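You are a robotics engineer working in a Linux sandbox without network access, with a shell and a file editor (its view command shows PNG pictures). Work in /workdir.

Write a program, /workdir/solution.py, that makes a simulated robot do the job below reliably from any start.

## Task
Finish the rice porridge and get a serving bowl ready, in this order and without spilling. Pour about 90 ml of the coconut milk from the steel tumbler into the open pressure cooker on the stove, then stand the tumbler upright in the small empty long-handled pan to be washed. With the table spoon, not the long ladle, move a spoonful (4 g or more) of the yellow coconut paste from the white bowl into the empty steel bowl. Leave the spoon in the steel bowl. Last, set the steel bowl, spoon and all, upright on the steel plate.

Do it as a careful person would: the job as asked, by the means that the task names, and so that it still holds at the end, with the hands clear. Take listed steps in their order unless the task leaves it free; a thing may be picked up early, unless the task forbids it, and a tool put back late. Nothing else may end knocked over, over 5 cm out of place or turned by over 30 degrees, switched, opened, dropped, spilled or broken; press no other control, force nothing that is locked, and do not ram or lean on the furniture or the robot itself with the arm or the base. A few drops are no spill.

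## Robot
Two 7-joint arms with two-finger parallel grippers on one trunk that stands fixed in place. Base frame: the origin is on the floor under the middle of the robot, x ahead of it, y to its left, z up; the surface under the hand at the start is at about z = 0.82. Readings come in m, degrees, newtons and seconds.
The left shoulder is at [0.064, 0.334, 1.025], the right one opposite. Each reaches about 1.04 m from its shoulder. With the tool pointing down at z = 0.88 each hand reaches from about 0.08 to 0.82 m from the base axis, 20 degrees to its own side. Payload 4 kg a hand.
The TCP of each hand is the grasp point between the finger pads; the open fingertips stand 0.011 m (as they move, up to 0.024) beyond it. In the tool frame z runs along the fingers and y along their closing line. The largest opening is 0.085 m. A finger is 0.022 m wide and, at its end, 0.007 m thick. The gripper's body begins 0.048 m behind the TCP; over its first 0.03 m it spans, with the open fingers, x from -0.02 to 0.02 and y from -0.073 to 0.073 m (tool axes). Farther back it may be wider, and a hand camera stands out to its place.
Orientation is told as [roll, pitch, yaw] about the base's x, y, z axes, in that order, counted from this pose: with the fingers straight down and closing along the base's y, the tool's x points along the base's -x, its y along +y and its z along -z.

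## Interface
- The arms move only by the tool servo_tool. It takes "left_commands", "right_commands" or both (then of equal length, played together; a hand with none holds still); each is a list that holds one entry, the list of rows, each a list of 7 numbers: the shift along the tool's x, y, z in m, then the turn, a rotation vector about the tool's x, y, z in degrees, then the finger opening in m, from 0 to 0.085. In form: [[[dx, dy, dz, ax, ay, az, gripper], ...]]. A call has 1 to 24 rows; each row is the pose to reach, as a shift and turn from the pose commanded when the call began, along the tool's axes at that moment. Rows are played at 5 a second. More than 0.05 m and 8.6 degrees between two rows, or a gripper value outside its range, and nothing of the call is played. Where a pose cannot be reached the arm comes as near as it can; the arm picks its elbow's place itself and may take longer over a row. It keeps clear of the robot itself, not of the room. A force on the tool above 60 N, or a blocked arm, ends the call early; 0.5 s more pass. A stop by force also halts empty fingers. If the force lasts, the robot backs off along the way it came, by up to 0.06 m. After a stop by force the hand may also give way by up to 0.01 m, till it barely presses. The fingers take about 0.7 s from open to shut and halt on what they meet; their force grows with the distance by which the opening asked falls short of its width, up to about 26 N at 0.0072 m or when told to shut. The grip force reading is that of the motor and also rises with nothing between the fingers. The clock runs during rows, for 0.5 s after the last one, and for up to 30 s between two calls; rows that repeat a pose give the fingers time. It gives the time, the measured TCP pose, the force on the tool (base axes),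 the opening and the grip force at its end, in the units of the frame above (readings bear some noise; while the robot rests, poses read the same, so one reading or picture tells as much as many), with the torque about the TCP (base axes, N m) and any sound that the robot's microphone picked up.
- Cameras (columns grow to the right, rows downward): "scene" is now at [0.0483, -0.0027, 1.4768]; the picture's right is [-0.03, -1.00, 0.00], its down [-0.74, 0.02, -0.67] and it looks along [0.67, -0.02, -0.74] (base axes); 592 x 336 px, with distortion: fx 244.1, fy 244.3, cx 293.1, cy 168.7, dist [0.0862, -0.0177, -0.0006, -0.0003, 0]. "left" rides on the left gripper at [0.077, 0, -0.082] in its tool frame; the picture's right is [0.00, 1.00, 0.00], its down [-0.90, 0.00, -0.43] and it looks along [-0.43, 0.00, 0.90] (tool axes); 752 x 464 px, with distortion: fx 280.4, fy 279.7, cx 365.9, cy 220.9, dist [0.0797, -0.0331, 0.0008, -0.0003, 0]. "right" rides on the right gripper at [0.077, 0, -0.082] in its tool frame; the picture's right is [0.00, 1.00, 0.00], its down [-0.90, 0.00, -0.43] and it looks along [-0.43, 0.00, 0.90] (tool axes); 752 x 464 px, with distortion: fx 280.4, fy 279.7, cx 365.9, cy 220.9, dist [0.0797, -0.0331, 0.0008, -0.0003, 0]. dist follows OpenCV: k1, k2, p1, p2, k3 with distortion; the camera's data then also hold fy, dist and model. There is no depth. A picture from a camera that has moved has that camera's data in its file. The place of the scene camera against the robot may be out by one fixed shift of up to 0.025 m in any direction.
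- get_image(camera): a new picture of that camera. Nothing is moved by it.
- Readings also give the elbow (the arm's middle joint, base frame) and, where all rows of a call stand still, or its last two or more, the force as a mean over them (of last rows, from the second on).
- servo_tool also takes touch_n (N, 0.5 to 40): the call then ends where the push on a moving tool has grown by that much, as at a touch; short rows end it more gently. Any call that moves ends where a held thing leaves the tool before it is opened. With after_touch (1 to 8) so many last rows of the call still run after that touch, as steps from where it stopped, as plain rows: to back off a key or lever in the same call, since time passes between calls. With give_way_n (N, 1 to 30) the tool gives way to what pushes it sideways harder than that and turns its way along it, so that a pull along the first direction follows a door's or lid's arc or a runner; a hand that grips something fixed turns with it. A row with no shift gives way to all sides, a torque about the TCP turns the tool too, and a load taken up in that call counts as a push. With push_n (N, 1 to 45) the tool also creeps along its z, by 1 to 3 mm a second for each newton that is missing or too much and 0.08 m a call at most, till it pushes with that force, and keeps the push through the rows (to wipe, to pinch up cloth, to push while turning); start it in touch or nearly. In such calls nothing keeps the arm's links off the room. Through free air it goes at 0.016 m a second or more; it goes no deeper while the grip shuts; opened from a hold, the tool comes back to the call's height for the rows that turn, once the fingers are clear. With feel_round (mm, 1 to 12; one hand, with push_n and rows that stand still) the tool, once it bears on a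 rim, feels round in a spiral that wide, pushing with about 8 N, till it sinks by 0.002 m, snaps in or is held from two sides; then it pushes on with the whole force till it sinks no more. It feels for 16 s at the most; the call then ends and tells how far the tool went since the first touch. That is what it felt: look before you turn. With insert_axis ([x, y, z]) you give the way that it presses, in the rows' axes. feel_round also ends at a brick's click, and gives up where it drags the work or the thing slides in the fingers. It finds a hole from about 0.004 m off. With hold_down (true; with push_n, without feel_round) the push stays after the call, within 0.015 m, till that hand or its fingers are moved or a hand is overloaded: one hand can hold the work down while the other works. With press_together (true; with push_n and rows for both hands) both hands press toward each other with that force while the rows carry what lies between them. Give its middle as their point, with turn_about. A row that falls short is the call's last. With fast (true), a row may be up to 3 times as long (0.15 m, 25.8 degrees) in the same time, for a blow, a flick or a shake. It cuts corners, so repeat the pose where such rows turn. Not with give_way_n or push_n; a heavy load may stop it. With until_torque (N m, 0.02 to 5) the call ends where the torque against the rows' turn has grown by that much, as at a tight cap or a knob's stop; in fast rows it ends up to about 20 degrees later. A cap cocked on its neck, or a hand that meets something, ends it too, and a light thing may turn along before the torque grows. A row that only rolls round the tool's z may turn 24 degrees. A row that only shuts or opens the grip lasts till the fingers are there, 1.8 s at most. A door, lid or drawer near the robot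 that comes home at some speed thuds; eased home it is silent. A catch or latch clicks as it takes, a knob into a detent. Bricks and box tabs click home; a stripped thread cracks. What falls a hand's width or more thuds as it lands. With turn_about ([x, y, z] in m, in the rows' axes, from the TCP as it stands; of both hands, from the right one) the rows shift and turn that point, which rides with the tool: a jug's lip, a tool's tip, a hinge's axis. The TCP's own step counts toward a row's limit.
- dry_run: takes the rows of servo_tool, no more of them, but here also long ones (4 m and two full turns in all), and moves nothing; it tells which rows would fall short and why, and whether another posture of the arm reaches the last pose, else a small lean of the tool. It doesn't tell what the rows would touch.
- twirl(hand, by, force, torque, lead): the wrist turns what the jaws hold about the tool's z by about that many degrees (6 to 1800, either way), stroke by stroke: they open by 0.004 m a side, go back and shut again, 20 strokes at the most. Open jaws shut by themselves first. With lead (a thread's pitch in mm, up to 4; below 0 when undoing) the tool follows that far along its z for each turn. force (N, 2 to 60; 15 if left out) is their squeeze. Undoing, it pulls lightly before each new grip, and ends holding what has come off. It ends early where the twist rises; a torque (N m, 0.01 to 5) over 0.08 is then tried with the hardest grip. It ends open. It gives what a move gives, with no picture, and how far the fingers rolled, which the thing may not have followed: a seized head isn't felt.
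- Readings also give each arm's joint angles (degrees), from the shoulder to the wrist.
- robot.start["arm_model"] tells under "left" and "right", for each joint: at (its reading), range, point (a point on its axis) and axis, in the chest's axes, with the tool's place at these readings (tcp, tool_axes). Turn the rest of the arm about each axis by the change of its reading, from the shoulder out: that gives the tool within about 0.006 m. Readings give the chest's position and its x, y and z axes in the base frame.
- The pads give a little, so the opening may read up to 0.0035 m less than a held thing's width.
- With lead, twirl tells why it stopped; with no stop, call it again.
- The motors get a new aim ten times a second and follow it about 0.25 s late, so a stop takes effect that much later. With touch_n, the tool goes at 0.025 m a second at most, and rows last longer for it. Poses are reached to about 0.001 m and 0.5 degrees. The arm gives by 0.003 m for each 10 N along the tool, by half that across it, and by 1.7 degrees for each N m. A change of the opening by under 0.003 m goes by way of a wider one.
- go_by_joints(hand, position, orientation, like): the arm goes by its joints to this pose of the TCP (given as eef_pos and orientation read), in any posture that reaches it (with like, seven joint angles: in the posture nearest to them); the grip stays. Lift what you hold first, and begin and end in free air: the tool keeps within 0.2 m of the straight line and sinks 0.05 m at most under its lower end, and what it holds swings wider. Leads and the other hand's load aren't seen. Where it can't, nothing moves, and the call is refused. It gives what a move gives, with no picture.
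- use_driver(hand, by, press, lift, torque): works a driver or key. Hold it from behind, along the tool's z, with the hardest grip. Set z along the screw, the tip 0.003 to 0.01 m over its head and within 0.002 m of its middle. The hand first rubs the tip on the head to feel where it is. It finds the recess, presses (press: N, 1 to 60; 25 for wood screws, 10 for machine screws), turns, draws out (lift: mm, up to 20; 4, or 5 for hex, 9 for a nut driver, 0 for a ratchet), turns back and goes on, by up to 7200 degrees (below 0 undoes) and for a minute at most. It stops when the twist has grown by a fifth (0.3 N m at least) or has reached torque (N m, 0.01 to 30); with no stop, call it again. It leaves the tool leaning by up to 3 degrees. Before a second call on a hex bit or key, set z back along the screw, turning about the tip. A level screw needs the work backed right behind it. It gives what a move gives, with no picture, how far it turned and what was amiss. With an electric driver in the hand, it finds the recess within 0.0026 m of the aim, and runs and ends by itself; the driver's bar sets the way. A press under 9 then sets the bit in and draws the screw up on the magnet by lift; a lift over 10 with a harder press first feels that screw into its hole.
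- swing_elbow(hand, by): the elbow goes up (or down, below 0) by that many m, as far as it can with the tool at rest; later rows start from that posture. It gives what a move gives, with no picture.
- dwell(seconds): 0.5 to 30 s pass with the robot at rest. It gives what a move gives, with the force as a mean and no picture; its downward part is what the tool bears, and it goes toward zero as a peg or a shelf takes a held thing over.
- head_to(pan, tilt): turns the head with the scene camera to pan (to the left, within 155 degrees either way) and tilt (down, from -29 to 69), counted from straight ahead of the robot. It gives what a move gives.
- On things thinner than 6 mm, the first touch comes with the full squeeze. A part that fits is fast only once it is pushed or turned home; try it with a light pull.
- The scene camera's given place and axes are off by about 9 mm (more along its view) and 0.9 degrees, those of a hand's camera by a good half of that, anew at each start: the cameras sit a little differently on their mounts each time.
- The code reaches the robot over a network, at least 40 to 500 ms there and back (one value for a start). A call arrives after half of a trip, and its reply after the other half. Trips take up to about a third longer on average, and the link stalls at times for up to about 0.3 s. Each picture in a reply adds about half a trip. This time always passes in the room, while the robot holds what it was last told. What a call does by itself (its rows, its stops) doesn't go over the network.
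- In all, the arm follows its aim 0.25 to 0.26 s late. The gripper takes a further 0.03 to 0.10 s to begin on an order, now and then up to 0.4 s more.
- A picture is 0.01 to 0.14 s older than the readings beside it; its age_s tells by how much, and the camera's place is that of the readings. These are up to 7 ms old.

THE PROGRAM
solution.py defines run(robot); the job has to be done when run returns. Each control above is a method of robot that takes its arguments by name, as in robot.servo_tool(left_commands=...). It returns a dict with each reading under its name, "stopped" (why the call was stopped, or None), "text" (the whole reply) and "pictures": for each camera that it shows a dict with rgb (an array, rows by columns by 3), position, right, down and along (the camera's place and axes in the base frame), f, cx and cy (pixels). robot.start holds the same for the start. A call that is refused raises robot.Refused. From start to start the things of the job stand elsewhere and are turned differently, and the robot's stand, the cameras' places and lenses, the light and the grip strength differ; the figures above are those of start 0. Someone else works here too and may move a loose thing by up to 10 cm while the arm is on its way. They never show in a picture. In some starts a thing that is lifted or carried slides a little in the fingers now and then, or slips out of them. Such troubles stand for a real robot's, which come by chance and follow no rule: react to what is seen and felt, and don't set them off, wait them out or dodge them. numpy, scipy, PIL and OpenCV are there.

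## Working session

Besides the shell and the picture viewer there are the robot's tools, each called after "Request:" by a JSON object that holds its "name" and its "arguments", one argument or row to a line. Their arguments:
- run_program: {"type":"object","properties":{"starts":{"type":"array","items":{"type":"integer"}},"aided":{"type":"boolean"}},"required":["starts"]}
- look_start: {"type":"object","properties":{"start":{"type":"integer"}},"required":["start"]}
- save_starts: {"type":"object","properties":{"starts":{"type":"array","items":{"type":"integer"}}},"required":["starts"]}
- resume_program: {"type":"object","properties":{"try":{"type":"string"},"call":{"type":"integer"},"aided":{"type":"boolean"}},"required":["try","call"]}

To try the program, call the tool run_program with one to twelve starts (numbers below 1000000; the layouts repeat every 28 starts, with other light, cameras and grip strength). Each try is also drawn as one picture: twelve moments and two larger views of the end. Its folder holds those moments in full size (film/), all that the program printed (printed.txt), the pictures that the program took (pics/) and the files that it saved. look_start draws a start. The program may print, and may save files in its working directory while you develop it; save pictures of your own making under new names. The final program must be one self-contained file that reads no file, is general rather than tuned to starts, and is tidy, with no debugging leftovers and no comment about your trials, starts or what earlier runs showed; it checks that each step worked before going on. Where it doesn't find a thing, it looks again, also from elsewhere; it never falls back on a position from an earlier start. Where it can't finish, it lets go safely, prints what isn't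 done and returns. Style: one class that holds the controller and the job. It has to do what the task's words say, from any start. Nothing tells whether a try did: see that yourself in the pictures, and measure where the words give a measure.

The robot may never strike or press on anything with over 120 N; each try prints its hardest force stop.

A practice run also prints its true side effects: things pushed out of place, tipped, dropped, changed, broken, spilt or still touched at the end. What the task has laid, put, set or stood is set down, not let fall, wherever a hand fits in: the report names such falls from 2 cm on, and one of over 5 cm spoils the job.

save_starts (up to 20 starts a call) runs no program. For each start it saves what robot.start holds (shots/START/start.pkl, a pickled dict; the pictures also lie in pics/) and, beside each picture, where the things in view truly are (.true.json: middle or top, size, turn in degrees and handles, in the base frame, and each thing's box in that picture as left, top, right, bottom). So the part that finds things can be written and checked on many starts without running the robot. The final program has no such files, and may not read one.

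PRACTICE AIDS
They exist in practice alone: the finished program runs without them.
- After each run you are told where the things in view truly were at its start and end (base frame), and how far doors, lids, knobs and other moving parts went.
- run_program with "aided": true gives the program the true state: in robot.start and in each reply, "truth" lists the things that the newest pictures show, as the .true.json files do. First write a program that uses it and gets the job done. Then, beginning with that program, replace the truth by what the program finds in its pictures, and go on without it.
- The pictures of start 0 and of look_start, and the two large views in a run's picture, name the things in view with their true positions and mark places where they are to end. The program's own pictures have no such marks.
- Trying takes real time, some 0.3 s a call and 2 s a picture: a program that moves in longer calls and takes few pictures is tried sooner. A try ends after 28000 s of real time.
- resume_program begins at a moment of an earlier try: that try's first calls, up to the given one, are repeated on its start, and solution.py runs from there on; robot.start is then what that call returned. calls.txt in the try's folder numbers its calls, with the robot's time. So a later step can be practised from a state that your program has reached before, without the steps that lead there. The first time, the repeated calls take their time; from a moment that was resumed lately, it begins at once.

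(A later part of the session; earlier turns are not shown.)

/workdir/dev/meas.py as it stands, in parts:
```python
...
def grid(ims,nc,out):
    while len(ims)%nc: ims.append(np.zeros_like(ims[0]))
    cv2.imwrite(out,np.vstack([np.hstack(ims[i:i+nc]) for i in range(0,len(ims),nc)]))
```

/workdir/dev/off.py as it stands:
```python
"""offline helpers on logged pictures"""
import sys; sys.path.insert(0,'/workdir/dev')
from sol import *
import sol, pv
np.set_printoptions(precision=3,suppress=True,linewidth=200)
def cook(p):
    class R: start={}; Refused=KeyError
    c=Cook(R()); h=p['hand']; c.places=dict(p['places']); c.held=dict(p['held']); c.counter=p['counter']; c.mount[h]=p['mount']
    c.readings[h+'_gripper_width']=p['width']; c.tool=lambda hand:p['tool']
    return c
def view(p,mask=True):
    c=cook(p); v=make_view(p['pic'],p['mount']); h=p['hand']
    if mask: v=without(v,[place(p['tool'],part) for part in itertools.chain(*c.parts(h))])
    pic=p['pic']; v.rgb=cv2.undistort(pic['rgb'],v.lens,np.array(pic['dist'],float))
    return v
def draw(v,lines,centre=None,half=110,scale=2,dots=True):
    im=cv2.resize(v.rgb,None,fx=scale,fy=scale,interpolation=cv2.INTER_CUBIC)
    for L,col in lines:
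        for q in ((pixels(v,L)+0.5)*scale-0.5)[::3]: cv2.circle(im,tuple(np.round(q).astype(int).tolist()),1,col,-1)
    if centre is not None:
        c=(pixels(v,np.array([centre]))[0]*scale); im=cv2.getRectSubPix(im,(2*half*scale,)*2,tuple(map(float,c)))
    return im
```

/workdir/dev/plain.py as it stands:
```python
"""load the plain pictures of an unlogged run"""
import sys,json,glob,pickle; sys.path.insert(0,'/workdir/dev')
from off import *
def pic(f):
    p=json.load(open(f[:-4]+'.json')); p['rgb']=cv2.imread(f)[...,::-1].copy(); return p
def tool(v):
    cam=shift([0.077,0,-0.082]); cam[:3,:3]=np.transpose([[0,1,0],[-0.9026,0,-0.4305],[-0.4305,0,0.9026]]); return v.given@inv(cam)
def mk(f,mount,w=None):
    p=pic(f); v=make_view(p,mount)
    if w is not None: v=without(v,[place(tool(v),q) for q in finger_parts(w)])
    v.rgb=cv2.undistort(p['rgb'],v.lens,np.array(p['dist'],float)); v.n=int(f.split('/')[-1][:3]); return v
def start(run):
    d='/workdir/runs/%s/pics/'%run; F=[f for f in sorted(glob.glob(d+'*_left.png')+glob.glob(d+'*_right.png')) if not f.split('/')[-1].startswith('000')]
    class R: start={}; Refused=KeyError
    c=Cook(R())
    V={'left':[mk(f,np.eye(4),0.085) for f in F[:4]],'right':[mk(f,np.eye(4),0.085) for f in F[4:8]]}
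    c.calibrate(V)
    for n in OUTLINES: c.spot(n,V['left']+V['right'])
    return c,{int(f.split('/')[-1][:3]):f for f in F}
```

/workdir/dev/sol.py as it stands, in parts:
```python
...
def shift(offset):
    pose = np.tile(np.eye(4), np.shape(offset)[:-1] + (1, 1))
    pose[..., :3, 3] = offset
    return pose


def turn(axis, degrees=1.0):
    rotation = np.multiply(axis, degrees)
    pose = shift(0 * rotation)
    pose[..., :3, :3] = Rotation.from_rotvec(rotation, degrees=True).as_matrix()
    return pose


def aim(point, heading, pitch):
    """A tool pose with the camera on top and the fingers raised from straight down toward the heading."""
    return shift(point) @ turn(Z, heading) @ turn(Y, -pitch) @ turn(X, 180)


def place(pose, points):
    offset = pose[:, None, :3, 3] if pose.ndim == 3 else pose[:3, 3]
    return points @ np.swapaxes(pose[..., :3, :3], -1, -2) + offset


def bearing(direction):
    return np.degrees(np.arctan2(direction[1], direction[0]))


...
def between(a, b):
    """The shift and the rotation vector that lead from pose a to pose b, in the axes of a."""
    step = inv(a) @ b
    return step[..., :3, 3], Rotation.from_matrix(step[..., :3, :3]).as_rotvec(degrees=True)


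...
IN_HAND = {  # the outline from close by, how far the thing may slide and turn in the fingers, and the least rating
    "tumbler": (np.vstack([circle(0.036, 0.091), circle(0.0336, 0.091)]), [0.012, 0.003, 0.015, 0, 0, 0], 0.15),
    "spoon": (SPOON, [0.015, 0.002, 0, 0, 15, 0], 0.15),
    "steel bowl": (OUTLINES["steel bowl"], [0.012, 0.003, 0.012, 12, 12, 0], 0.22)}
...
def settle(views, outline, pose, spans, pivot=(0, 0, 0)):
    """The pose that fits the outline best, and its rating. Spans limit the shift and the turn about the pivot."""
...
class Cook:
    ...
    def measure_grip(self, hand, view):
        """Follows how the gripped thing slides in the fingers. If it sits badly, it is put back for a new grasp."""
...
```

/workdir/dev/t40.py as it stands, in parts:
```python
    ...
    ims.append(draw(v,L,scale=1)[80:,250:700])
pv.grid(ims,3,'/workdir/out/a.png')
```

Request:
{"name": "run_program", "arguments": {
  "starts": [1030,1031,1032,1033,1034,1035,1036,1037,1038,1039,1040,1041]
}}

```text
start 1030: the program ran to its end; ended at 316 s after 165 calls; force stops 0; side effects: none; picture: runs/038_start1030/film.png
truly, at the start (base frame, m): tumbler of coconut milk middle [0.659, -0.076, 0.866], turned 143.0 degrees; pressure cooker middle [0.843, 0.008, 1.003], turned -90.0 degrees; milk pan middle [0.623, -0.385, 0.869], turned -95.0 degrees; spoon middle [0.335, 0.09, 0.829], turned 140.0 degrees; white bowl of coconut paste middle [0.55, 0.079, 0.85], turned 172.0 degrees; steel bowl middle [0.486, 0.399, 0.845], turned 168.0 degrees; steel plate top [0.389, -0.197, 0.821], turned -95.0 degrees; right burner knob middle [0.716, -0.341, 0.873], turned to 0.0 degrees (shut 0.0, open 180.0); steel plate middle [0.389, -0.197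, 0.83], turned -95.0 degrees; lighter button middle [0.767, -0.182, 0.916], slid to -0.0 (shut 0.0, open 0.014); gas lighter middle [0.855, -0.189, 0.915], turned -94.0 degrees; ladle middle [0.368, -0.677, 0.825], turned -89.0 degrees
truly, at the end (base frame, m): tumbler of coconut milk middle [0.633, -0.307, 0.871], turned 110.0 degrees; pressure cooker middle [0.843, 0.008, 1.003], turned -90.0 degrees; milk pan middle [0.623, -0.385, 0.869], turned -95.0 degrees; spoon middle [0.39, -0.142, 0.87], turned -88.0 degrees; white bowl of coconut paste middle [0.55, 0.079, 0.85], turned 172.0 degrees; steel bowl middle [0.392, -0.197, 0.849], turned 3.0 degrees; steel plate top [0.389, -0.197, 0.821], turned -95.0 degrees; ladle middle [0.368, -0.677, 0.825], turned -89.0 degrees; onion middle [0.48, -0.93, 0.859], turned -90.0 degrees; top left drawer unit drawer middle [0.514, 0.737, 0.708], slid to 0.0 (shut 0.0, open 0.475); right burner knob middle [0.716, -0.341, 0.873], turned to 0.0 degrees (shut 0.0, open 180.0); garlic bulb middle [0.51, -1.0, 0.846], turned -50.0 degrees
truly, parts that move: right burner knob turns from 0 (shut) to 180 (open) degrees: 0 at the start, 0 to 0 on the way, 0 at the end; lighter button slides from 0 (shut) to 14 (open) mm: -0 at the start, -0 to -0 on the way, -0 at the end; top left drawer unit drawer slides from 0 (shut) to 475 (open) mm: 0 at the start, 0 to 0 on the way, 0 at the end; left burner knob turns from 0 (shut) to 180 (open) degrees: 0 at the start, 0 to 0 on the way, 0 at the end; right pot cupboard door turns from 0 (shut) to 108 (open) degrees: 0 at the start, 0 to 0 on the way, 0 at the end; left pot cupboard door turns from 0 (shut) to 108 (open) degrees: 0 at the start, 0 to 0 on the way, 0 at the end; left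 store cupboard door turns from 0 (shut) to 108 (open) degrees: 0 at the start, 0 to 0 on the way, 0 at the end
Poured 87 ml of coconut milk.
Moved about 12 g of coconut paste.
The job is done.

start 1031: the program ran to its end; ended at 334 s after 190 calls; force stops 0; side effects: none; picture: runs/038_start1031/film.png
truly, at the start (base frame, m): tumbler of coconut milk middle [0.601, -0.037, 0.866], turned 55.0 degrees; pressure cooker middle [0.843, 0.008, 1.003], turned -90.0 degrees; milk pan middle [0.562, -0.556, 0.869], turned -94.0 degrees; spoon middle [0.362, 0.098, 0.829], turned -134.0 degrees; white bowl of coconut paste middle [0.54, 0.1, 0.85], turned -90.0 degrees; steel bowl middle [0.498, 0.418, 0.845], turned -73.0 degrees; steel plate top [0.43, -0.231, 0.821], turned 74.0 degrees; steel plate middle [0.43, -0.231, 0.83], turned 74.0 degrees; ladle middle [0.368, -0.677, 0.825], turned -89.0 degrees; right burner knob middle [0.716, -0.341, 0.873], turned to 0.0 degrees (shut 0.0, open 180.0)
truly, at the end (base frame, m): tumbler of coconut milk middle [0.57, -0.481, 0.871], turned -97.0 degrees; pressure cooker middle [0.843, 0.008, 1.003], turned -90.0 degrees; milk pan middle [0.562, -0.556, 0.869], turned -94.0 degrees; spoon middle [0.407, -0.183, 0.869], turned -64.0 degrees; white bowl of coconut paste middle [0.54, 0.1, 0.85], turned -90.0 degrees; steel bowl middle [0.43, -0.23, 0.849], turned -75.0 degrees; steel plate top [0.43, -0.231, 0.821], turned 74.0 degrees; ladle middle [0.368, -0.677, 0.825], turned -89.0 degrees; onion middle [0.48, -0.93, 0.859], turned -90.0 degrees; top left drawer unit drawer middle [0.514, 0.737, 0.708], slid to 0.0 (shut 0.0, open 0.475); right burner knob middle [0.716, -0.341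, 0.873], turned to 0.0 degrees (shut 0.0, open 180.0); garlic bulb middle [0.51, -1.0, 0.846], turned -50.0 degrees
truly, parts that move: right burner knob turns from 0 (shut) to 180 (open) degrees: 0 at the start, 0 to 0 on the way, 0 at the end; top left drawer unit drawer slides from 0 (shut) to 475 (open) mm: 0 at the start, 0 to 0 on the way, 0 at the end; left burner knob turns from 0 (shut) to 180 (open) degrees: 0 at the start, 0 to 0 on the way, 0 at the end; lighter button slides from 0 (shut) to 14 (open) mm: -0 at the start, -0 to -0 on the way, -0 at the end; left pot cupboard door turns from 0 (shut) to 108 (open) degrees: 0 at the start, 0 to 0 on the way, 0 at the end; right pot cupboard door turns from 0 (shut) to 108 (open) degrees: 0 at the start, 0 to 0 on the way, 0 at the end; second left drawer unit drawer slides from 0 (shut) to 475 (open) mm: 0 at the start, 0 to 0 on the way, 0 at the end
Poured 92 ml of coconut milk.
Trouble: the spoon has slipped out of the fingers.
Moved about 12 g of coconut paste.
The job is done.

start 1032: the program ran to its end; ended at 228 s after 119 calls; force stops 0; side effects: spilled 8 ml or g; milk tumbler was dropped, not set down; something was spilt; picture: runs/038_start1032/film.png
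truly, at the start (base frame, m): tumbler of coconut milk middle [0.653, -0.116, 0.866], turned -58.0 degrees; pressure cooker middle [0.893, 0.008, 1.003], turned -90.0 degrees; milk pan middle [0.493, -0.363, 0.869], turned -175.0 degrees; spoon middle [0.351, 0.143, 0.829], turned 90.0 degrees; white bowl of coconut paste middle [0.559, 0.273, 0.85], turned -75.0 degrees; steel bowl middle [0.442, 0.493, 0.845], turned -36.0 degrees; steel plate top [0.45, -0.14, 0.821], turned -90.0 degrees; steel plate middle [0.45, -0.14, 0.83], turned -90.0 degrees; ladle middle [0.418, -0.677, 0.825], turned -89.0 degrees
truly, at the end (base frame, m): tumbler of coconut milk middle [0.829, -0.115, 0.951], turned -105.0 degrees; pressure cooker middle [0.893, 0.008, 1.003], turned -90.0 degrees; milk pan middle [0.493, -0.363, 0.869], turned -175.0 degrees; spoon middle [0.351, 0.143, 0.829], turned 90.0 degrees; white bowl of coconut paste middle [0.559, 0.273, 0.85], turned -75.0 degrees; steel bowl middle [0.442, 0.493, 0.845], turned -36.0 degrees; steel plate top [0.45, -0.14, 0.821], turned -90.0 degrees; ladle middle [0.418, -0.677, 0.825], turned -89.0 degrees; onion middle [0.53, -0.93, 0.859], turned -90.0 degrees; top left drawer unit drawer middle [0.564, 0.737, 0.708], slid to 0.0 (shut 0.0, open 0.475); garlic bulb middle [0.56, -1.0, 0.846], turned -50.0 degrees
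truly, parts that move: top left drawer unit drawer slides from 0 (shut) to 475 (open) mm: 0 at the start, 0 to 0 on the way, 0 at the end; left burner knob turns from 0 (shut) to 180 (open) degrees: 0 at the start, 0 to 0 on the way, 0 at the end; right burner knob turns from 0 (shut) to 180 (open) degrees: 0 at the start, 0 to 0 on the way, 0 at the end; lighter button slides from 0 (shut) to 14 (open) mm: -0 at the start, -0 to -0 on the way, -0 at the end; gas cock turns from 0 (shut) to 90 (open) degrees: 90 at the start, 90 to 90 on the way, 90 at the end
Trouble: the tumbler has slipped out of the fingers.
Trouble: there is no free way for the right hand.
Trouble: there is no free way for the right hand.
Trouble: there is no free way for the right hand.
Trouble: there is no free way for the right hand.
Trouble: there is no free way for the right hand.
Not done: pour the coconut milk into the cooker; stand the tumbler in the pan; move a spoonful of paste into the steel bowl; leave the spoon in the steel bowl; set the steel bowl on the plate.

start 1033: the program ran to its end; ended at 316 s after 156 calls; force stops 0; side effects: none; picture: runs/038_start1033/film.png
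truly, at the start (base frame, m): tumbler of coconut milk middle [0.664, 0.001, 0.866], turned -174.0 degrees; pressure cooker middle [0.843, 0.058, 1.003], turned -90.0 degrees; milk pan middle [0.587, -0.305, 0.869], turned -90.0 degrees; spoon middle [0.398, 0.293, 0.829], turned -4.0 degrees; white bowl of coconut paste middle [0.419, 0.158, 0.85], turned 179.0 degrees; steel bowl middle [0.527, 0.493, 0.845], turned -94.0 degrees; steel plate top [0.373, -0.171, 0.821], turned -14.0 degrees; steel plate middle [0.373, -0.171, 0.83], turned -14.0 degrees; ladle middle [0.368, -0.627, 0.825], turned -89.0 degrees; right burner knob middle [0.716, -0.291, 0.873], turned to 0.0 degrees (shut 0.0, open 180.0)
truly, at the end (base frame, m): tumbler of coconut milk middle [0.592, -0.228, 0.871], turned 140.0 degrees; pressure cooker middle [0.843, 0.058, 1.003], turned -90.0 degrees; milk pan middle [0.587, -0.305, 0.869], turned -90.0 degrees; spoon middle [0.325, -0.145, 0.869], turned -26.0 degrees; white bowl of coconut paste middle [0.419, 0.158, 0.85], turned 179.0 degrees; steel bowl middle [0.371, -0.167, 0.849], turned 141.0 degrees; steel plate top [0.373, -0.171, 0.821], turned -14.0 degrees; ladle middle [0.368, -0.627, 0.825], turned -89.0 degrees; onion middle [0.48, -0.88, 0.859], turned -90.0 degrees; garlic bulb middle [0.51, -0.95, 0.846], turned -50.0 degrees; ginger root middle [0.41, -0.94, 0.834], turned -10.0 degrees; top left drawer unit drawer middle [0.514, 0.787, 0.708], slid to 0.0 (shut 0.0, open 0.475)
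truly, parts that move: right burner knob turns from 0 (shut) to 180 (open) degrees: 0 at the start, 0 to 0 on the way, 0 at the end; top left drawer unit drawer slides from 0 (shut) to 475 (open) mm: 0 at the start, 0 to 0 on the way, 0 at the end; left burner knob turns from 0 (shut) to 180 (open) degrees: 0 at the start, 0 to 0 on the way, 0 at the end; lighter button slides from 0 (shut) to 14 (open) mm: -0 at the start, -0 to -0 on the way, -0 at the end; left pot cupboard door turns from 0 (shut) to 108 (open) degrees: 0 at the start, 0 to 0 on the way, 0 at the end; second left drawer unit drawer slides from 0 (shut) to 475 (open) mm: 0 at the start, 0 to 0 on the way, 0 at the end
Poured 90 ml of coconut milk.
Moved about 9 g of coconut paste.
The job is done.

start 1034: the program ran to its end; ended at 317 s after 162 calls; force stops 0; side effects: none; picture: runs/038_start1034/film.png
truly, at the start (base frame, m): tumbler of coconut milk middle [0.633, -0.092, 0.866], turned -64.0 degrees; pressure cooker middle [0.843, 0.058, 1.003], turned -90.0 degrees; milk pan middle [0.587, -0.305, 0.869], turned -90.0 degrees; spoon middle [0.353, 0.105, 0.829], turned -159.0 degrees; white bowl of coconut paste middle [0.392, 0.307, 0.85], turned 14.0 degrees; steel bowl middle [0.524, 0.518, 0.845], turned 99.0 degrees; steel plate top [0.4, -0.09, 0.821], turned -90.0 degrees; ladle middle [0.368, -0.627, 0.825], turned -89.0 degrees; steel plate middle [0.4, -0.09, 0.83], turned -90.0 degrees; right burner knob middle [0.716, -0.291, 0.873], turned to 0.0 degrees (shut 0.0, open 180.0)
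truly, at the end (base frame, m): tumbler of coconut milk middle [0.591, -0.231, 0.871], turned -93.0 degrees; pressure cooker middle [0.843, 0.058, 1.003], turned -90.0 degrees; milk pan middle [0.587, -0.305, 0.869], turned -90.0 degrees; spoon middle [0.441, -0.063, 0.869], turned -143.0 degrees; white bowl of coconut paste middle [0.392, 0.307, 0.85], turned 14.0 degrees; steel bowl middle [0.4, -0.09, 0.849], turned 15.0 degrees; steel plate top [0.4, -0.09, 0.821], turned -90.0 degrees; ladle middle [0.368, -0.627, 0.825], turned -89.0 degrees; onion middle [0.48, -0.88, 0.859], turned -90.0 degrees; garlic bulb middle [0.51, -0.95, 0.846], turned -50.0 degrees; ginger root middle [0.41, -0.94, 0.834], turned -10.0 degrees; top left drawer unit drawer middle [0.514, 0.787, 0.708], slid to 0.0 (shut 0.0, open 0.475)
truly, parts that move: right burner knob turns from 0 (shut) to 180 (open) degrees: 0 at the start, 0 to 0 on the way, 0 at the end; top left drawer unit drawer slides from 0 (shut) to 475 (open) mm: 0 at the start, 0 to 0 on the way, 0 at the end; left burner knob turns from 0 (shut) to 180 (open) degrees: 0 at the start, 0 to 0 on the way, 0 at the end; lighter button slides from 0 (shut) to 14 (open) mm: -0 at the start, -0 to -0 on the way, -0 at the end; right pot cupboard door turns from 0 (shut) to 108 (open) degrees: 0 at the start, 0 to 0 on the way, 0 at the end; left pot cupboard door turns from 0 (shut) to 108 (open) degrees: 0 at the start, 0 to 0 on the way, 0 at the end; second left drawer unit drawer slides from 0 (shut) to 475 (open) mm: 0 at the start, 0 to 0 on the way, 0 at the end
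Poured 91 ml of coconut milk.
Moved about 14 g of coconut paste.
The job is done.

start 1035: the program ran to its end; ended at 324 s after 151 calls; force stops 0; side effects: none; picture: runs/038_start1035/film.png
truly, at the start (base frame, m): tumbler of coconut milk middle [0.707, -0.263, 0.866], turned 117.0 degrees; pressure cooker middle [0.893, 0.008, 1.003], turned -90.0 degrees; milk pan middle [0.635, -0.509, 0.869], turned -79.0 degrees; spoon middle [0.404, 0.223, 0.829], turned 143.0 degrees; white bowl of coconut paste middle [0.538, 0.053, 0.85], turned -89.0 degrees; steel bowl middle [0.561, 0.484, 0.845], turned 108.0 degrees; steel plate top [0.499, -0.171, 0.821], turned 63.0 degrees; steel plate middle [0.499, -0.171, 0.83], turned 63.0 degrees; right burner knob middle [0.766, -0.341, 0.873], turned to 0.0 degrees (shut 0.0, open 180.0); lighter button middle [0.817, -0.182, 0.916], slid to -0.0 (shut 0.0, open 0.014); ladle middle [0.418, -0.677, 0.825], turned -89.0 degrees
truly, at the end (base frame, m): tumbler of coconut milk middle [0.623, -0.435, 0.871], turned 87.0 degrees; pressure cooker middle [0.893, 0.008, 1.003], turned -90.0 degrees; milk pan middle [0.635, -0.509, 0.869], turned -79.0 degrees; spoon middle [0.446, -0.173, 0.87], turned 2.0 degrees; white bowl of coconut paste middle [0.538, 0.053, 0.85], turned -89.0 degrees; steel bowl middle [0.5, -0.172, 0.849], turned -1.0 degrees; steel plate top [0.499, -0.171, 0.821], turned 63.0 degrees; ladle middle [0.418, -0.677, 0.825], turned -89.0 degrees; onion middle [0.53, -0.93, 0.859], turned -90.0 degrees; top left drawer unit drawer middle [0.564, 0.737, 0.708], slid to 0.0 (shut 0.0, open 0.475); garlic bulb middle [0.56, -1.0, 0.846], turned -50.0 degrees
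truly, parts that move: right burner knob turns from 0 (shut) to 180 (open) degrees: 0 at the start, 0 to 0 on the way, 0 at the end; lighter button slides from 0 (shut) to 14 (open) mm: -0 at the start, -0 to -0 on the way, -0 at the end; top left drawer unit drawer slides from 0 (shut) to 475 (open) mm: 0 at the start, 0 to 0 on the way, 0 at the end; left burner knob turns from 0 (shut) to 180 (open) degrees: 0 at the start, 0 to 0 on the way, 0 at the end; left pot cupboard door turns from 0 (shut) to 108 (open) degrees: 0 at the start, 0 to 0 on the way, 0 at the end; second left drawer unit drawer slides from 0 (shut) to 475 (open) mm: 0 at the start, 0 to 0 on the way, 0 at the end; right pot cupboard door turns from 0 (shut) to 108 (open) degrees: 0 at the start, 0 to 0 on the way, 0 at the end
Poured 93 ml of coconut milk.
Moved about 14 g of coconut paste.
The job is done.

start 1036: the program ran to its end; ended at 339 s after 166 calls; force stops 0; side effects: none; picture: runs/038_start1036/film.png
truly, at the start (base frame, m): tumbler of coconut milk middle [0.566, -0.1, 0.866], turned -60.0 degrees; pressure cooker middle [0.793, 0.058, 1.003], turned -90.0 degrees; milk pan middle [0.504, -0.397, 0.869], turned -68.0 degrees; spoon middle [0.293, 0.108, 0.829], turned 42.0 degrees; white bowl of coconut paste middle [0.475, 0.13, 0.85], turned -83.0 degrees; steel bowl middle [0.391, 0.43, 0.845], turned -174.0 degrees; steel plate top [0.35, -0.09, 0.821], turned -90.0 degrees; ladle middle [0.318, -0.627, 0.825], turned -89.0 degrees; right burner knob middle [0.666, -0.291, 0.873], turned to 0.0 degrees (shut 0.0, open 180.0); steel plate middle [0.35, -0.09, 0.83], turned -90.0 degrees
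truly, at the end (base frame, m): tumbler of coconut milk middle [0.477, -0.326, 0.871], turned 167.0 degrees; pressure cooker middle [0.793, 0.058, 1.003], turned -90.0 degrees; milk pan middle [0.504, -0.397, 0.869], turned -68.0 degrees; spoon middle [0.329, -0.042, 0.869], turned -69.0 degrees; white bowl of coconut paste middle [0.475, 0.13, 0.85], turned -83.0 degrees; steel bowl middle [0.348, -0.092, 0.849], turned 26.0 degrees; steel plate top [0.35, -0.09, 0.821], turned -90.0 degrees; ladle middle [0.318, -0.627, 0.825], turned -89.0 degrees; onion middle [0.43, -0.88, 0.859], turned -90.0 degrees; pestle middle [0.855, -0.781, 0.914], turned -64.0 degrees; garlic bulb middle [0.46, -0.95, 0.846], turned -50.0 degrees; top left drawer unit drawer middle [0.464, 0.787, 0.708], slid to 0.0 (shut 0.0, open 0.475); ginger root middle [0.36, -0.94, 0.834], turned -10.0 degrees; cooker lid middle [0.818, 0.482, 0.845], turned -152.0 degrees; gas cock middle [0.908, -0.61, 0.889], turned to 90.0 degrees (shut 0.0, open 90.0)
truly, parts that move: right burner knob turns from 0 (shut) to 180 (open) degrees: 0 at the start, 0 to 0 on the way, 0 at the end; top left drawer unit drawer slides from 0 (shut) to 475 (open) mm: 0 at the start, 0 to 0 on the way, 0 at the end; gas cock turns from 0 (shut) to 90 (open) degrees: 90 at the start, 90 to 90 on the way, 90 at the end; left burner knob turns from 0 (shut) to 180 (open) degrees: 0 at the start, 0 to 0 on the way, 0 at the end; lighter button slides from 0 (shut) to 14 (open) mm: -0 at the start, -0 to -0 on the way, -0 at the end; right pot cupboard door turns from 0 (shut) to 108 (open) degrees: 0 at the start, 0 to 0 on the way, 0 at the end
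Trouble: the tumbler has slid too far in the fingers.
Poured 90 ml of coconut milk.
Moved about 13 g of coconut paste.
The job is done.

start 1037: the program ran to its end; ended at 320 s after 175 calls; force stops 0; side effects: none; picture: runs/038_start1037/film.png
truly, at the start (base frame, m): tumbler of coconut milk middle [0.702, -0.104, 0.866], turned -86.0 degrees; pressure cooker middle [0.893, 0.008, 1.003], turned -90.0 degrees; milk pan middle [0.608, -0.36, 0.869], turned -172.0 degrees; spoon middle [0.384, 0.145, 0.829], turned -47.0 degrees; white bowl of coconut paste middle [0.578, 0.122, 0.85], turned 79.0 degrees; steel bowl middle [0.391, 0.352, 0.845], turned 86.0 degrees; steel plate top [0.461, -0.09, 0.821], turned 82.0 degrees; steel plate middle [0.461, -0.09, 0.83], turned 82.0 degrees; ladle middle [0.418, -0.677, 0.825], turned -89.0 degrees
truly, at the end (base frame, m): tumbler of coconut milk middle [0.683, -0.354, 0.872], turned -159.0 degrees; pressure cooker middle [0.893, 0.008, 1.003], turned -90.0 degrees; milk pan middle [0.608, -0.36, 0.869], turned -172.0 degrees; spoon middle [0.421, -0.063, 0.868], turned -31.0 degrees; white bowl of coconut paste middle [0.578, 0.122, 0.85], turned 79.0 degrees; steel bowl middle [0.463, -0.089, 0.849], turned 154.0 degrees; steel plate top [0.461, -0.09, 0.821], turned 82.0 degrees; ladle middle [0.418, -0.677, 0.825], turned -89.0 degrees; onion middle [0.53, -0.93, 0.859], turned -90.0 degrees; top left drawer unit drawer middle [0.564, 0.737, 0.708], slid to 0.0 (shut 0.0, open 0.475); garlic bulb middle [0.56, -1.0, 0.846], turned -50.0 degrees
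truly, parts that move: top left drawer unit drawer slides from 0 (shut) to 475 (open) mm: 0 at the start, 0 to 0 on the way, 0 at the end; left burner knob turns from 0 (shut) to 180 (open) degrees: 0 at the start, 0 to 0 on the way, -0 at the end; right burner knob turns from 0 (shut) to 180 (open) degrees: 0 at the start, 0 to 0 on the way, 0 at the end; lighter button slides from 0 (shut) to 14 (open) mm: -0 at the start, -0 to -0 on the way, -0 at the end; left pot cupboard door turns from 0 (shut) to 108 (open) degrees: 0 at the start, 0 to 0 on the way, 0 at the end; right pot cupboard door turns from 0 (shut) to 108 (open) degrees: 0 at the start, 0 to 0 on the way, 0 at the end
Poured 94 ml of coconut milk.
Trouble: the fingers have missed the spoon.
Moved about 7 g of coconut paste.
The job is done.

start 1038: the program ran to its end; ended at 306 s after 149 calls; force stops 0; side effects: none; picture: runs/038_start1038/film.png
truly, at the start (base frame, m): tumbler of coconut milk middle [0.593, -0.064, 0.866], turned 6.0 degrees; pressure cooker middle [0.893, 0.008, 1.003], turned -90.0 degrees; milk pan middle [0.637, -0.355, 0.869], turned -90.0 degrees; spoon middle [0.411, 0.099, 0.829], turned -79.0 degrees; white bowl of coconut paste middle [0.561, 0.056, 0.85], turned 90.0 degrees; steel bowl middle [0.592, 0.439, 0.845], turned 35.0 degrees; steel plate top [0.435, -0.199, 0.821], turned 89.0 degrees; steel plate middle [0.435, -0.199, 0.83], turned 89.0 degrees; right burner knob middle [0.766, -0.341, 0.873], turned to 0.0 degrees (shut 0.0, open 180.0); lighter button middle [0.817, -0.182, 0.916], slid to -0.0 (shut 0.0, open 0.014); ladle middle [0.418, -0.677, 0.825], turned -89.0 degrees
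truly, at the end (base frame, m): tumbler of coconut milk middle [0.64, -0.276, 0.871], turned -124.0 degrees; pressure cooker middle [0.893, 0.008, 1.003], turned -90.0 degrees; milk pan middle [0.637, -0.355, 0.869], turned -90.0 degrees; spoon middle [0.471, -0.156, 0.87], turned -132.0 degrees; white bowl of coconut paste middle [0.561, 0.056, 0.85], turned 90.0 degrees; steel bowl middle [0.433, -0.197, 0.849], turned -27.0 degrees; steel plate top [0.435, -0.199, 0.821], turned 88.0 degrees; ladle middle [0.418, -0.677, 0.825], turned -89.0 degrees; onion middle [0.53, -0.93, 0.859], turned -90.0 degrees; top left drawer unit drawer middle [0.564, 0.737, 0.708], slid to 0.0 (shut 0.0, open 0.475); garlic bulb middle [0.56, -1.0, 0.846], turned -50.0 degrees
truly, parts that move: right burner knob turns from 0 (shut) to 180 (open) degrees: 0 at the start, 0 to 0 on the way, 0 at the end; lighter button slides from 0 (shut) to 14 (open) mm: -0 at the start, -0 to -0 on the way, -0 at the end; top left drawer unit drawer slides from 0 (shut) to 475 (open) mm: 0 at the start, 0 to 0 on the way, 0 at the end; left burner knob turns from 0 (shut) to 180 (open) degrees: 0 at the start, 0 to 0 on the way, 0 at the end; left pot cupboard door turns from 0 (shut) to 108 (open) degrees: 0 at the start, 0 to 0 on the way, 0 at the end; right pot cupboard door turns from 0 (shut) to 108 (open) degrees: 0 at the start, 0 to 0 on the way, 0 at the end; second left drawer unit drawer slides from 0 (shut) to 475 (open) mm: 0 at the start, 0 to 0 on the way, 0 at the end
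Poured 93 ml of coconut milk.
Moved about 13 g of coconut paste.
The job is done.

start 1039: the program ran to its end; ended at 472 s after 223 calls; force stops 0; side effects: none; picture: runs/038_start1039/film.png
truly, at the start (base frame, m): tumbler of coconut milk middle [0.61, -0.04, 0.866], turned -177.0 degrees; pressure cooker middle [0.893, 0.058, 1.003], turned -90.0 degrees; milk pan middle [0.626, -0.441, 0.869], turned -97.0 degrees; spoon middle [0.414, 0.123, 0.829], turned -34.0 degrees; white bowl of coconut paste middle [0.59, 0.15, 0.85], turned -90.0 degrees; steel bowl middle [0.551, 0.421, 0.845], turned -144.0 degrees; steel plate top [0.415, -0.128, 0.821], turned -88.0 degrees; steel plate middle [0.415, -0.128, 0.83], turned -88.0 degrees; ladle middle [0.418, -0.627, 0.825], turned -89.0 degrees
truly, at the end (base frame, m): tumbler of coconut milk middle [0.637, -0.365, 0.871], turned 47.0 degrees; pressure cooker middle [0.893, 0.058, 1.003], turned -90.0 degrees; milk pan middle [0.626, -0.441, 0.869], turned -97.0 degrees; spoon middle [0.468, -0.102, 0.871], turned -151.0 degrees; white bowl of coconut paste middle [0.59, 0.15, 0.85], turned -90.0 degrees; steel bowl middle [0.416, -0.131, 0.849], turned 165.0 degrees; steel plate top [0.415, -0.128, 0.821], turned -88.0 degrees; ladle middle [0.418, -0.627, 0.825], turned -89.0 degrees; onion middle [0.53, -0.88, 0.859], turned -90.0 degrees; garlic bulb middle [0.56, -0.95, 0.846], turned -50.0 degrees; ginger root middle [0.46, -0.94, 0.834], turned -10.0 degrees; top left drawer unit drawer middle [0.564, 0.787, 0.708], slid to 0.0 (shut 0.0, open 0.475)
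truly, parts that move: top left drawer unit drawer slides from 0 (shut) to 475 (open) mm: 0 at the start, 0 to 0 on the way, 0 at the end; left burner knob turns from 0 (shut) to 180 (open) degrees: 0 at the start, 0 to 0 on the way, 0 at the end; right burner knob turns from 0 (shut) to 180 (open) degrees: 0 at the start, 0 to 0 on the way, 0 at the end; lighter button slides from 0 (shut) to 14 (open) mm: -0 at the start, -0 to -0 on the way, -0 at the end; right pot cupboard door turns from 0 (shut) to 108 (open) degrees: 0 at the start, 0 to 0 on the way, 0 at the end; left pot cupboard door turns from 0 (shut) to 108 (open) degrees: 0 at the start, 0 to 0 on the way, 0 at the end; second left drawer unit drawer slides from 0 (shut) to 475 (open) mm: 0 at the start, 0 to 0 on the way, 0 at the end
Poured 96 ml of coconut milk.
Trouble: the spoon has slipped out of the fingers.
Moved about 9 g of coconut paste.
The job is done.

start 1040: the program ran to its end; ended at 317 s after 158 calls; force stops 0; side effects: none; picture: runs/038_start1040/film.png
truly, at the start (base frame, m): tumbler of coconut milk middle [0.65, -0.034, 0.866], turned 116.0 degrees; pressure cooker middle [0.843, 0.058, 1.003], turned -90.0 degrees; milk pan middle [0.445, -0.362, 0.869], turned -176.0 degrees; spoon middle [0.336, 0.264, 0.829], turned 87.0 degrees; white bowl of coconut paste middle [0.542, 0.133, 0.85], turned -137.0 degrees; steel bowl middle [0.451, 0.522, 0.845], turned 158.0 degrees; steel plate top [0.4, -0.09, 0.821], turned -90.0 degrees; ladle middle [0.368, -0.627, 0.825], turned -89.0 degrees; steel plate middle [0.4, -0.09, 0.83], turned -90.0 degrees; right burner knob middle [0.716, -0.291, 0.873], turned to 0.0 degrees (shut 0.0, open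 180.0)
truly, at the end (base frame, m): tumbler of coconut milk middle [0.52, -0.36, 0.871], turned 14.0 degrees; pressure cooker middle [0.843, 0.058, 1.003], turned -90.0 degrees; milk pan middle [0.445, -0.362, 0.869], turned -176.0 degrees; spoon middle [0.372, -0.045, 0.869], turned -56.0 degrees; white bowl of coconut paste middle [0.542, 0.133, 0.85], turned -137.0 degrees; steel bowl middle [0.402, -0.09, 0.849], turned 3.0 degrees; steel plate top [0.4, -0.09, 0.821], turned -90.0 degrees; ladle middle [0.368, -0.627, 0.825], turned -89.0 degrees; onion middle [0.48, -0.88, 0.859], turned -90.0 degrees; garlic bulb middle [0.51, -0.95, 0.846], turned -50.0 degrees; ginger root middle [0.41, -0.94, 0.834], turned -10.0 degrees; top left drawer unit drawer middle [0.514, 0.787, 0.708], slid to 0.0 (shut 0.0, open 0.475)
truly, parts that move: right burner knob turns from 0 (shut) to 180 (open) degrees: 0 at the start, 0 to 0 on the way, 0 at the end; top left drawer unit drawer slides from 0 (shut) to 475 (open) mm: 0 at the start, 0 to 0 on the way, 0 at the end; left burner knob turns from 0 (shut) to 180 (open) degrees: 0 at the start, 0 to 0 on the way, 0 at the end; lighter button slides from 0 (shut) to 14 (open) mm: -0 at the start, -0 to -0 on the way, -0 at the end; left pot cupboard door turns from 0 (shut) to 108 (open) degrees: 0 at the start, 0 to 0 on the way, 0 at the end; right pot cupboard door turns from 0 (shut) to 108 (open) degrees: 0 at the start, 0 to 0 on the way, 0 at the end; second left drawer unit drawer slides from 0 (shut) to 475 (open) mm: 0 at the start, 0 to 0 on the way, 0 at the end
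Poured 95 ml of coconut milk.
Moved about 12 g of coconut paste.
The job is done.

start 1041: the program ran to its end; ended at 360 s after 165 calls; force stops 0; side effects: none; picture: runs/038_start1041/film.png
truly, at the start (base frame, m): tumbler of coconut milk middle [0.703, -0.044, 0.866], turned 103.0 degrees; pressure cooker middle [0.893, 0.008, 1.003], turned -90.0 degrees; milk pan middle [0.625, -0.553, 0.869], turned -73.0 degrees; spoon middle [0.398, 0.228, 0.829], turned 110.0 degrees; white bowl of coconut paste middle [0.591, 0.112, 0.85], turned 3.0 degrees; steel bowl middle [0.555, 0.305, 0.845], turned -175.0 degrees; steel plate top [0.517, -0.1, 0.821], turned 75.0 degrees; steel plate middle [0.517, -0.1, 0.83], turned 75.0 degrees; ladle middle [0.418, -0.677, 0.825], turned -89.0 degrees
truly, at the end (base frame, m): tumbler of coconut milk middle [0.608, -0.482, 0.871], turned 42.0 degrees; pressure cooker middle [0.893, 0.008, 1.003], turned -90.0 degrees; milk pan middle [0.625, -0.553, 0.869], turned -73.0 degrees; spoon middle [0.468, -0.082, 0.869], turned -21.0 degrees; white bowl of coconut paste middle [0.591, 0.112, 0.85], turned 2.0 degrees; steel bowl middle [0.517, -0.1, 0.849], turned 124.0 degrees; steel plate top [0.517, -0.1, 0.821], turned 75.0 degrees; ladle middle [0.418, -0.677, 0.825], turned -89.0 degrees; onion middle [0.53, -0.93, 0.859], turned -90.0 degrees; top left drawer unit drawer middle [0.564, 0.737, 0.708], slid to 0.0 (shut 0.0, open 0.475); garlic bulb middle [0.56, -1.0, 0.846], turned -50.0 degrees
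truly, parts that move: top left drawer unit drawer slides from 0 (shut) to 475 (open) mm: 0 at the start, 0 to 0 on the way, 0 at the end; left burner knob turns from 0 (shut) to 180 (open) degrees: 0 at the start, 0 to 0 on the way, 0 at the end; right burner knob turns from 0 (shut) to 180 (open) degrees: 0 at the start, 0 to 0 on the way, 0 at the end; lighter button slides from 0 (shut) to 14 (open) mm: -0 at the start, -0 to -0 on the way, -0 at the end; left pot cupboard door turns from 0 (shut) to 108 (open) degrees: 0 at the start, 0 to 0 on the way, 0 at the end; right pot cupboard door turns from 0 (shut) to 108 (open) degrees: 0 at the start, 0 to 0 on the way, 0 at the end
Poured 89 ml of coconut milk.
Moved about 6 g of coconut paste.
The job is done.
```

```bash
cd /workdir; cmp solution.py dev/final_v8.py && echo same; for s in 1032 1036; do ls runs/038_start$s/pics | grep png | head -30 | tr '\n' ' '; echo; sed -n 28,66p runs/038_start$s/calls.txt | tr '\n' ';'; echo; done; cat runs/035_start1020/solution.py | head -20
```

```text
same
000_left.png 000_right.png 000_scene.png 007_left.png 011_left.png 015_left.png 019_left.png 024_right.png 028_right.png 032_right.png 036_right.png 045_right.png 049_right.png 055_right.png 058_right.png 065_right.png 070_right.png 073_right.png 078_right.png 082_right.png 089_right.png 094_right.png 097_right.png 100_right.png 105_right.png 108_right.png 113_right.png 116_right.png 124_right.png 128_right.png 
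28 71.8 s go_by_joints;29 86.8 s servo_tool;30 87.6 s dry_run;31 91.8 s servo_tool;32 93.2 s dwell;33 93.5 s get_image;34 95.6 s servo_tool;35 97.2 s dwell;36 97.5 s get_image;37 101.8 s servo_tool;38 103.8 s servo_tool;39 106.0 s servo_tool;40 107.5 s dwell;41 107.9 s get_image;42 109.7 s dwell;43 110.1 s get_image;44 111.5 s dry_run;45 115.6 s servo_tool;46 117.0 s servo_tool;47 118.6 s servo_tool;48 120.1 s dwell;49 120.5 s get_image;50 121.2 s dry_run;51 123.5 s servo_tool;52 124.9 s dwell;53 125.3 s get_image;54 127.7 s servo_tool;55 129.1 s dwell;56 129.4 s get_image;57 130.5 s dry_run;58 132.9 s servo_tool;59 134.3 s dwell;60 134.7 s get_image;61 137.3 s servo_tool;62 138.7 s dwell;63 139.0 s get_image;64 140.1 s dry_run;65 143.2 s servo_tool;66 149.2 s go_by_joints;
000_left.png 000_right.png 000_scene.png 007_left.png 011_left.png 015_left.png 019_left.png 024_right.png 028_right.png 032_right.png 036_right.png 045_right.png 048_right.png 055_right.png 067_right.png 070_right.png 076_right.png 079_right.png 084_right.png 093_right.png 099_right.png 108_right.png 111_right.png 120_left.png 124_left.png 131_left.png 136_left.png 146_left.png 152_left.png 156_left.png 
28 68.5 s go_by_joints;29 83.4 s servo_tool;30 84.0 s dry_run;31 88.1 s servo_tool;32 89.4 s dwell;33 89.5 s get_image;34 91.3 s servo_tool;35 92.5 s dwell;36 92.7 s get_image;37 96.8 s servo_tool;38 98.6 s servo_tool;39 101.2 s servo_tool;40 102.5 s dwell;41 102.6 s get_image;42 104.3 s dry_run;43 106.2 s servo_tool;44 107.9 s servo_tool;45 109.2 s servo_tool;46 111.7 s servo_tool;47 112.6 s servo_tool;48 113.2 s dry_run;49 114.9 s servo_tool;50 116.2 s dwell;51 116.4 s get_image;52 118.1 s servo_tool;53 119.4 s dwell;54 119.6 s get_image;55 123.6 s servo_tool;56 125.4 s servo_tool;57 127.5 s servo_tool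;58 128.8 s dwell;59 129.0 s get_image;60 130.7 s dwell;61 130.9 s get_image;62 132.3 s dry_run;63 136.6 s servo_tool;64 137.9 s dwell;65 138.1 s get_image;66 141.5 s servo_tool;
def run(robot):
    print(robot.start['text'][:1500])
```

```bash
cd /workdir && cat > dev/t43.py <<'EOF'
from plain import *
ims=[]
for run,N in (('038_start1032',(55,58,65)),('038_start1036',(55,76,84))):
    c,F=start(run)
    for n in N:
        v=mk(F[n],c.mount['right']); t=tool(v); print(run,n,t[:3,3],Rotation.from_matrix((t@turn(Y,180))[:3,:3]).as_euler('xyz',degrees=True))
        ims.append(cv2.putText(v.rgb[60:,150:600].copy(),run[-4:]+' %d'%n,(4,18),0,.6,(255,255,0),2))
pv.grid(ims,3,'/workdir/out/a.png')
EOF
python3 dev/t43.py; ls runs/038_start1032/film
```

```text
038_start1032 55 [ 0.644 -0.144  0.921] [   0.22    53.047 -109.558]
038_start1032 58 [ 0.644 -0.144  0.921] [   0.21    53.051 -109.564]
038_start1032 65 [ 0.818 -0.09   1.16 ] [  -0.003   52.836 -144.4  ]
038_start1036 55 [ 0.562 -0.127  0.92 ] [  -0.046   53.283 -100.096]
038_start1036 76 [ 0.553 -0.142  0.921] [  -0.473   52.893 -100.331]
038_start1036 84 [ 0.738 -0.031  1.16 ] [   0.641   52.93  -143.302]
00_0s.png
01_26s.png
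02_38s.png
03_59s.png
04_72s.png
05_97s.png
06_110s.png
07_130s.png
08_149s.png
09_176s.png
10_196s.png
11_228s.png
```

View /workdir/out/a.png

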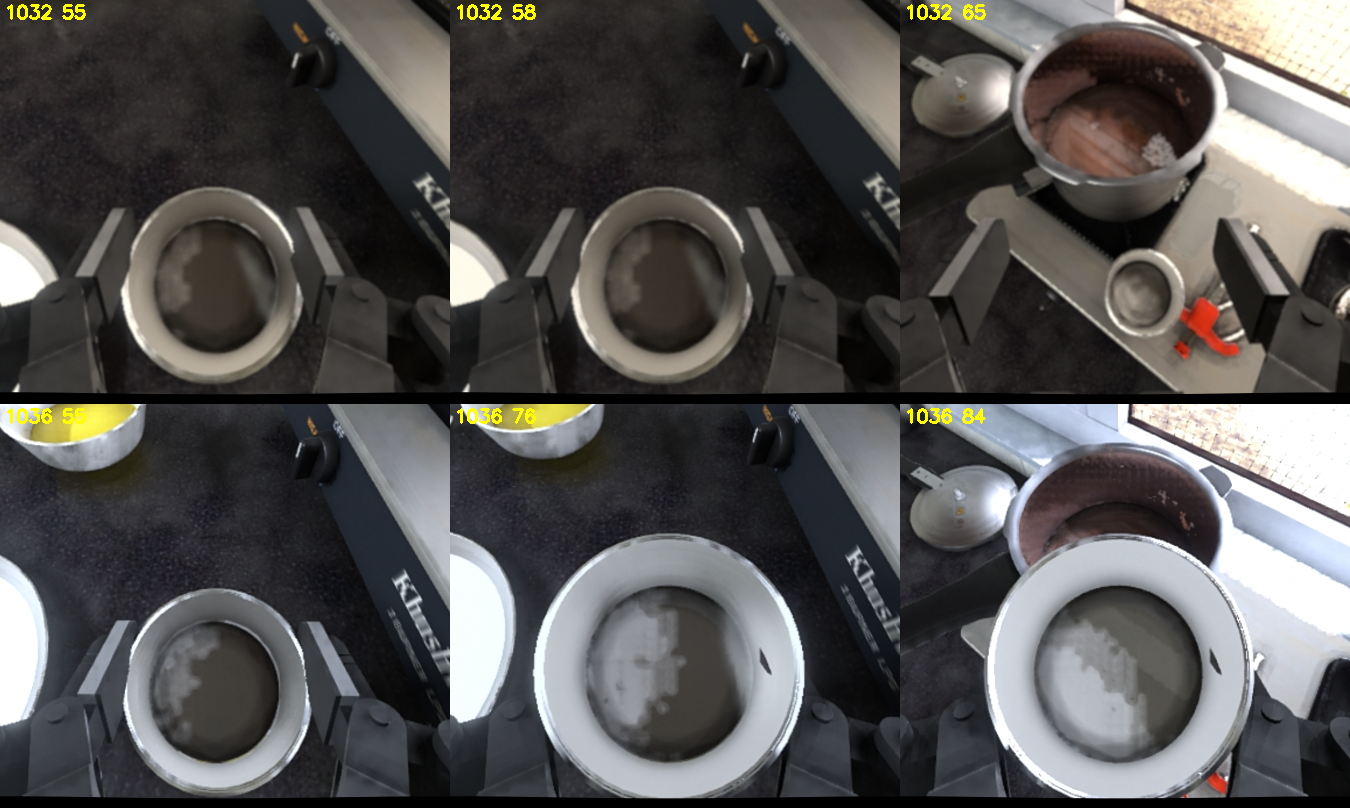

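View /workdir/runs/038_start1032/film.png

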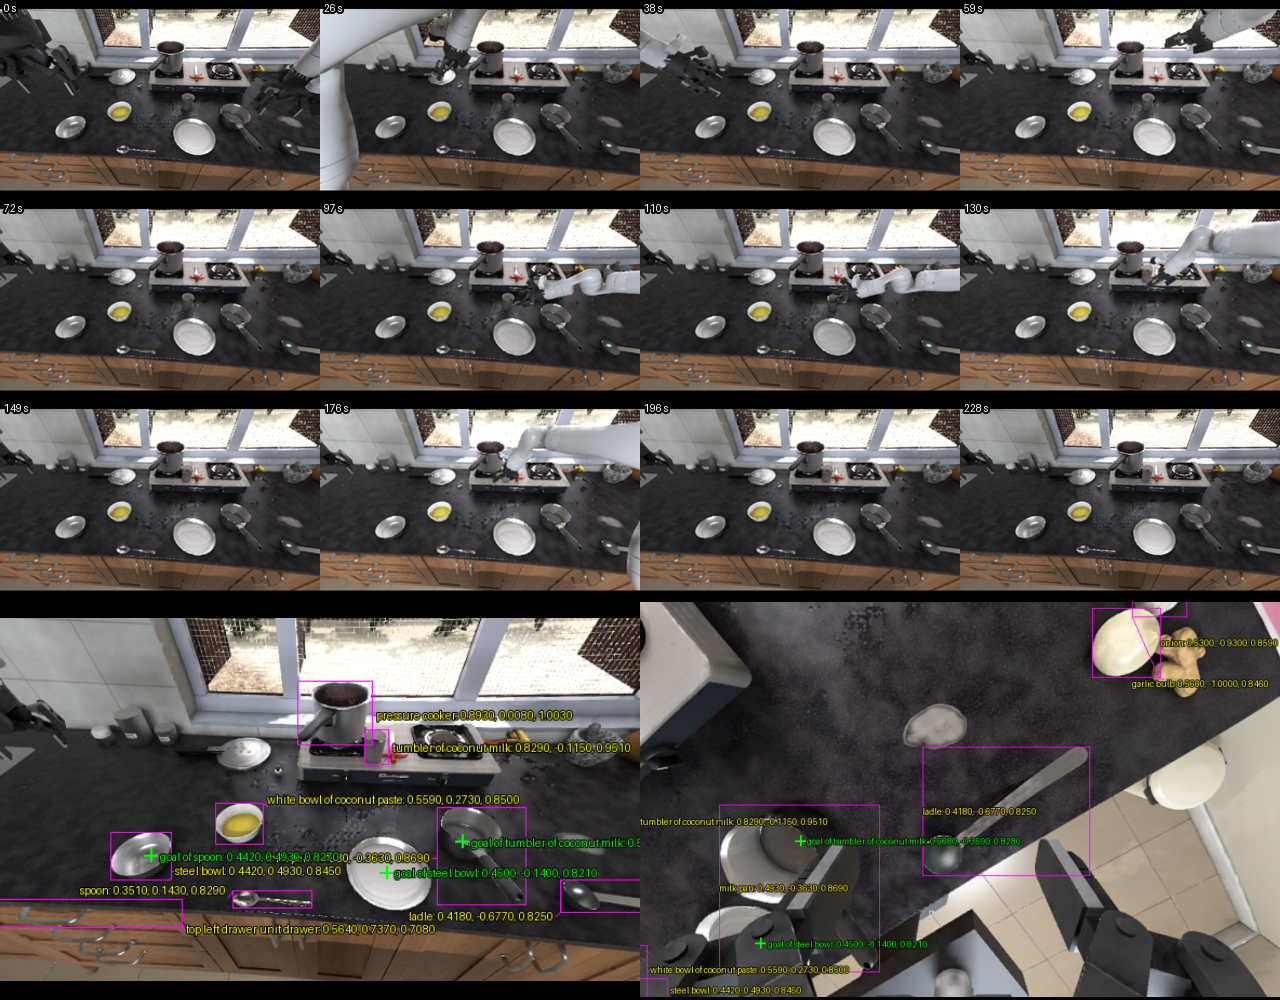

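```bash
cd /workdir && cat > dev/t44.py <<'EOF'
from plain import *
O,spans,_=IN_HAND['tumbler']
nominal=inv(aim([-0.003,0,0.063],0,53)); first=nominal@turn(Z,bearing(nominal[1,:3])+90)
ims=[]
for run,N in (('034_start1020',(55,58,63,72)),('038_start1032',(55,58)),('038_start1036',(55,76,84))):
    c,F=start(run); c.first_grip=first; c.held={'tumbler':first}; c.readings['right_gripper_width']=0.065
    c.put_back=lambda h:None
    for n in N:
        v=mk(F[n],c.mount['right']); t=tool(v); c.tool=lambda h:t
        if n==76: c.held={'tumbler':first}
        r0=settle([v],O,t@c.held['tumbler'],spans)[1]
        try: c.measure_grip('right',v); tr=''
        except RuntimeError as e: tr=str(e)
        h=c.held['tumbler']
        p,r=settle([v],O,t@first@shift(-0.015*Z),[0.012,0.003,0.025,0,0,0])
        print(run,n,'program:',between(first,h),'%.2f'%r0,'milk',c.milk and round(c.milk),tr,'| wide:',between(t@first,p)[0],'%.2f'%r)
        if n in (55,76): ims.append(draw(v,[(place(t@first,O),(0,0,255)),(place(t@h,O),(255,0,0)),(place(p,O),(0,255,0))],scale=1)[140:,200:560])
pv.grid(ims,4,'/workdir/out/a.png')
EOF
python3 dev/t44.py; grep -h 'grip tumbler' runs/0[2-3]*/log.txt | sed 's/.* w \([0-9.]*\).*/\1/' | python3 -c "
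import sys,numpy as np
a=np.array([float(l) for l in sys.stdin]); print(len(a),np.percentile(a,[0,5,25,50,75,95,100]))"
```

```text
034_start1020 55 program: (array([0., 0., 0.]), array([ 0.,  0., -0.])) 0.11 milk 84  | wide: [-0.007 -0.002 -0.038] 0.39
034_start1020 58 program: (array([0., 0., 0.]), array([ 0.,  0., -0.])) 0.11 milk 84  | wide: [-0.007 -0.002 -0.038] 0.38
034_start1020 63 program: (array([0., 0., 0.]), array([ 0.,  0., -0.])) 0.13 milk 111  | wide: [-0.007 -0.001 -0.038] 0.36
034_start1020 72 program: (array([0., 0., 0.]), array([ 0.,  0., -0.])) 0.13 milk -3  | wide: [-0.01  -0.001 -0.04 ] 0.36
038_start1032 55 program: (array([0., 0., 0.]), array([ 0.,  0., -0.])) 0.11 milk 93  | wide: [-0.009 -0.002 -0.038] 0.37
038_start1032 58 program: (array([0., 0., 0.]), array([ 0.,  0., -0.])) 0.12 milk 94  | wide: [-0.009 -0.002 -0.038] 0.36
038_start1036 55 program: (array([ 0.003,  0.001, -0.005]), array([ -0.   , -13.799,  -0.   ])) 0.19 milk 89  | wide: [-0.005  0.    -0.034] 0.38
038_start1036 76 program: (array([-0.001, -0.001,  0.002]), array([-0.   ,  0.268,  0.   ])) 0.40 milk 148  | wide: [-0.001 -0.001  0.002] 0.39
038_start1036 84 program: (array([-0.002, -0.001,  0.002]), array([0.   , 0.682, 0.   ])) 0.37 milk 150  | wide: [ 0.002 -0.001 -0.047] 0.39
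241 [0.0617 0.0633 0.0641 0.0647 0.0653 0.0659 0.066 ]
```

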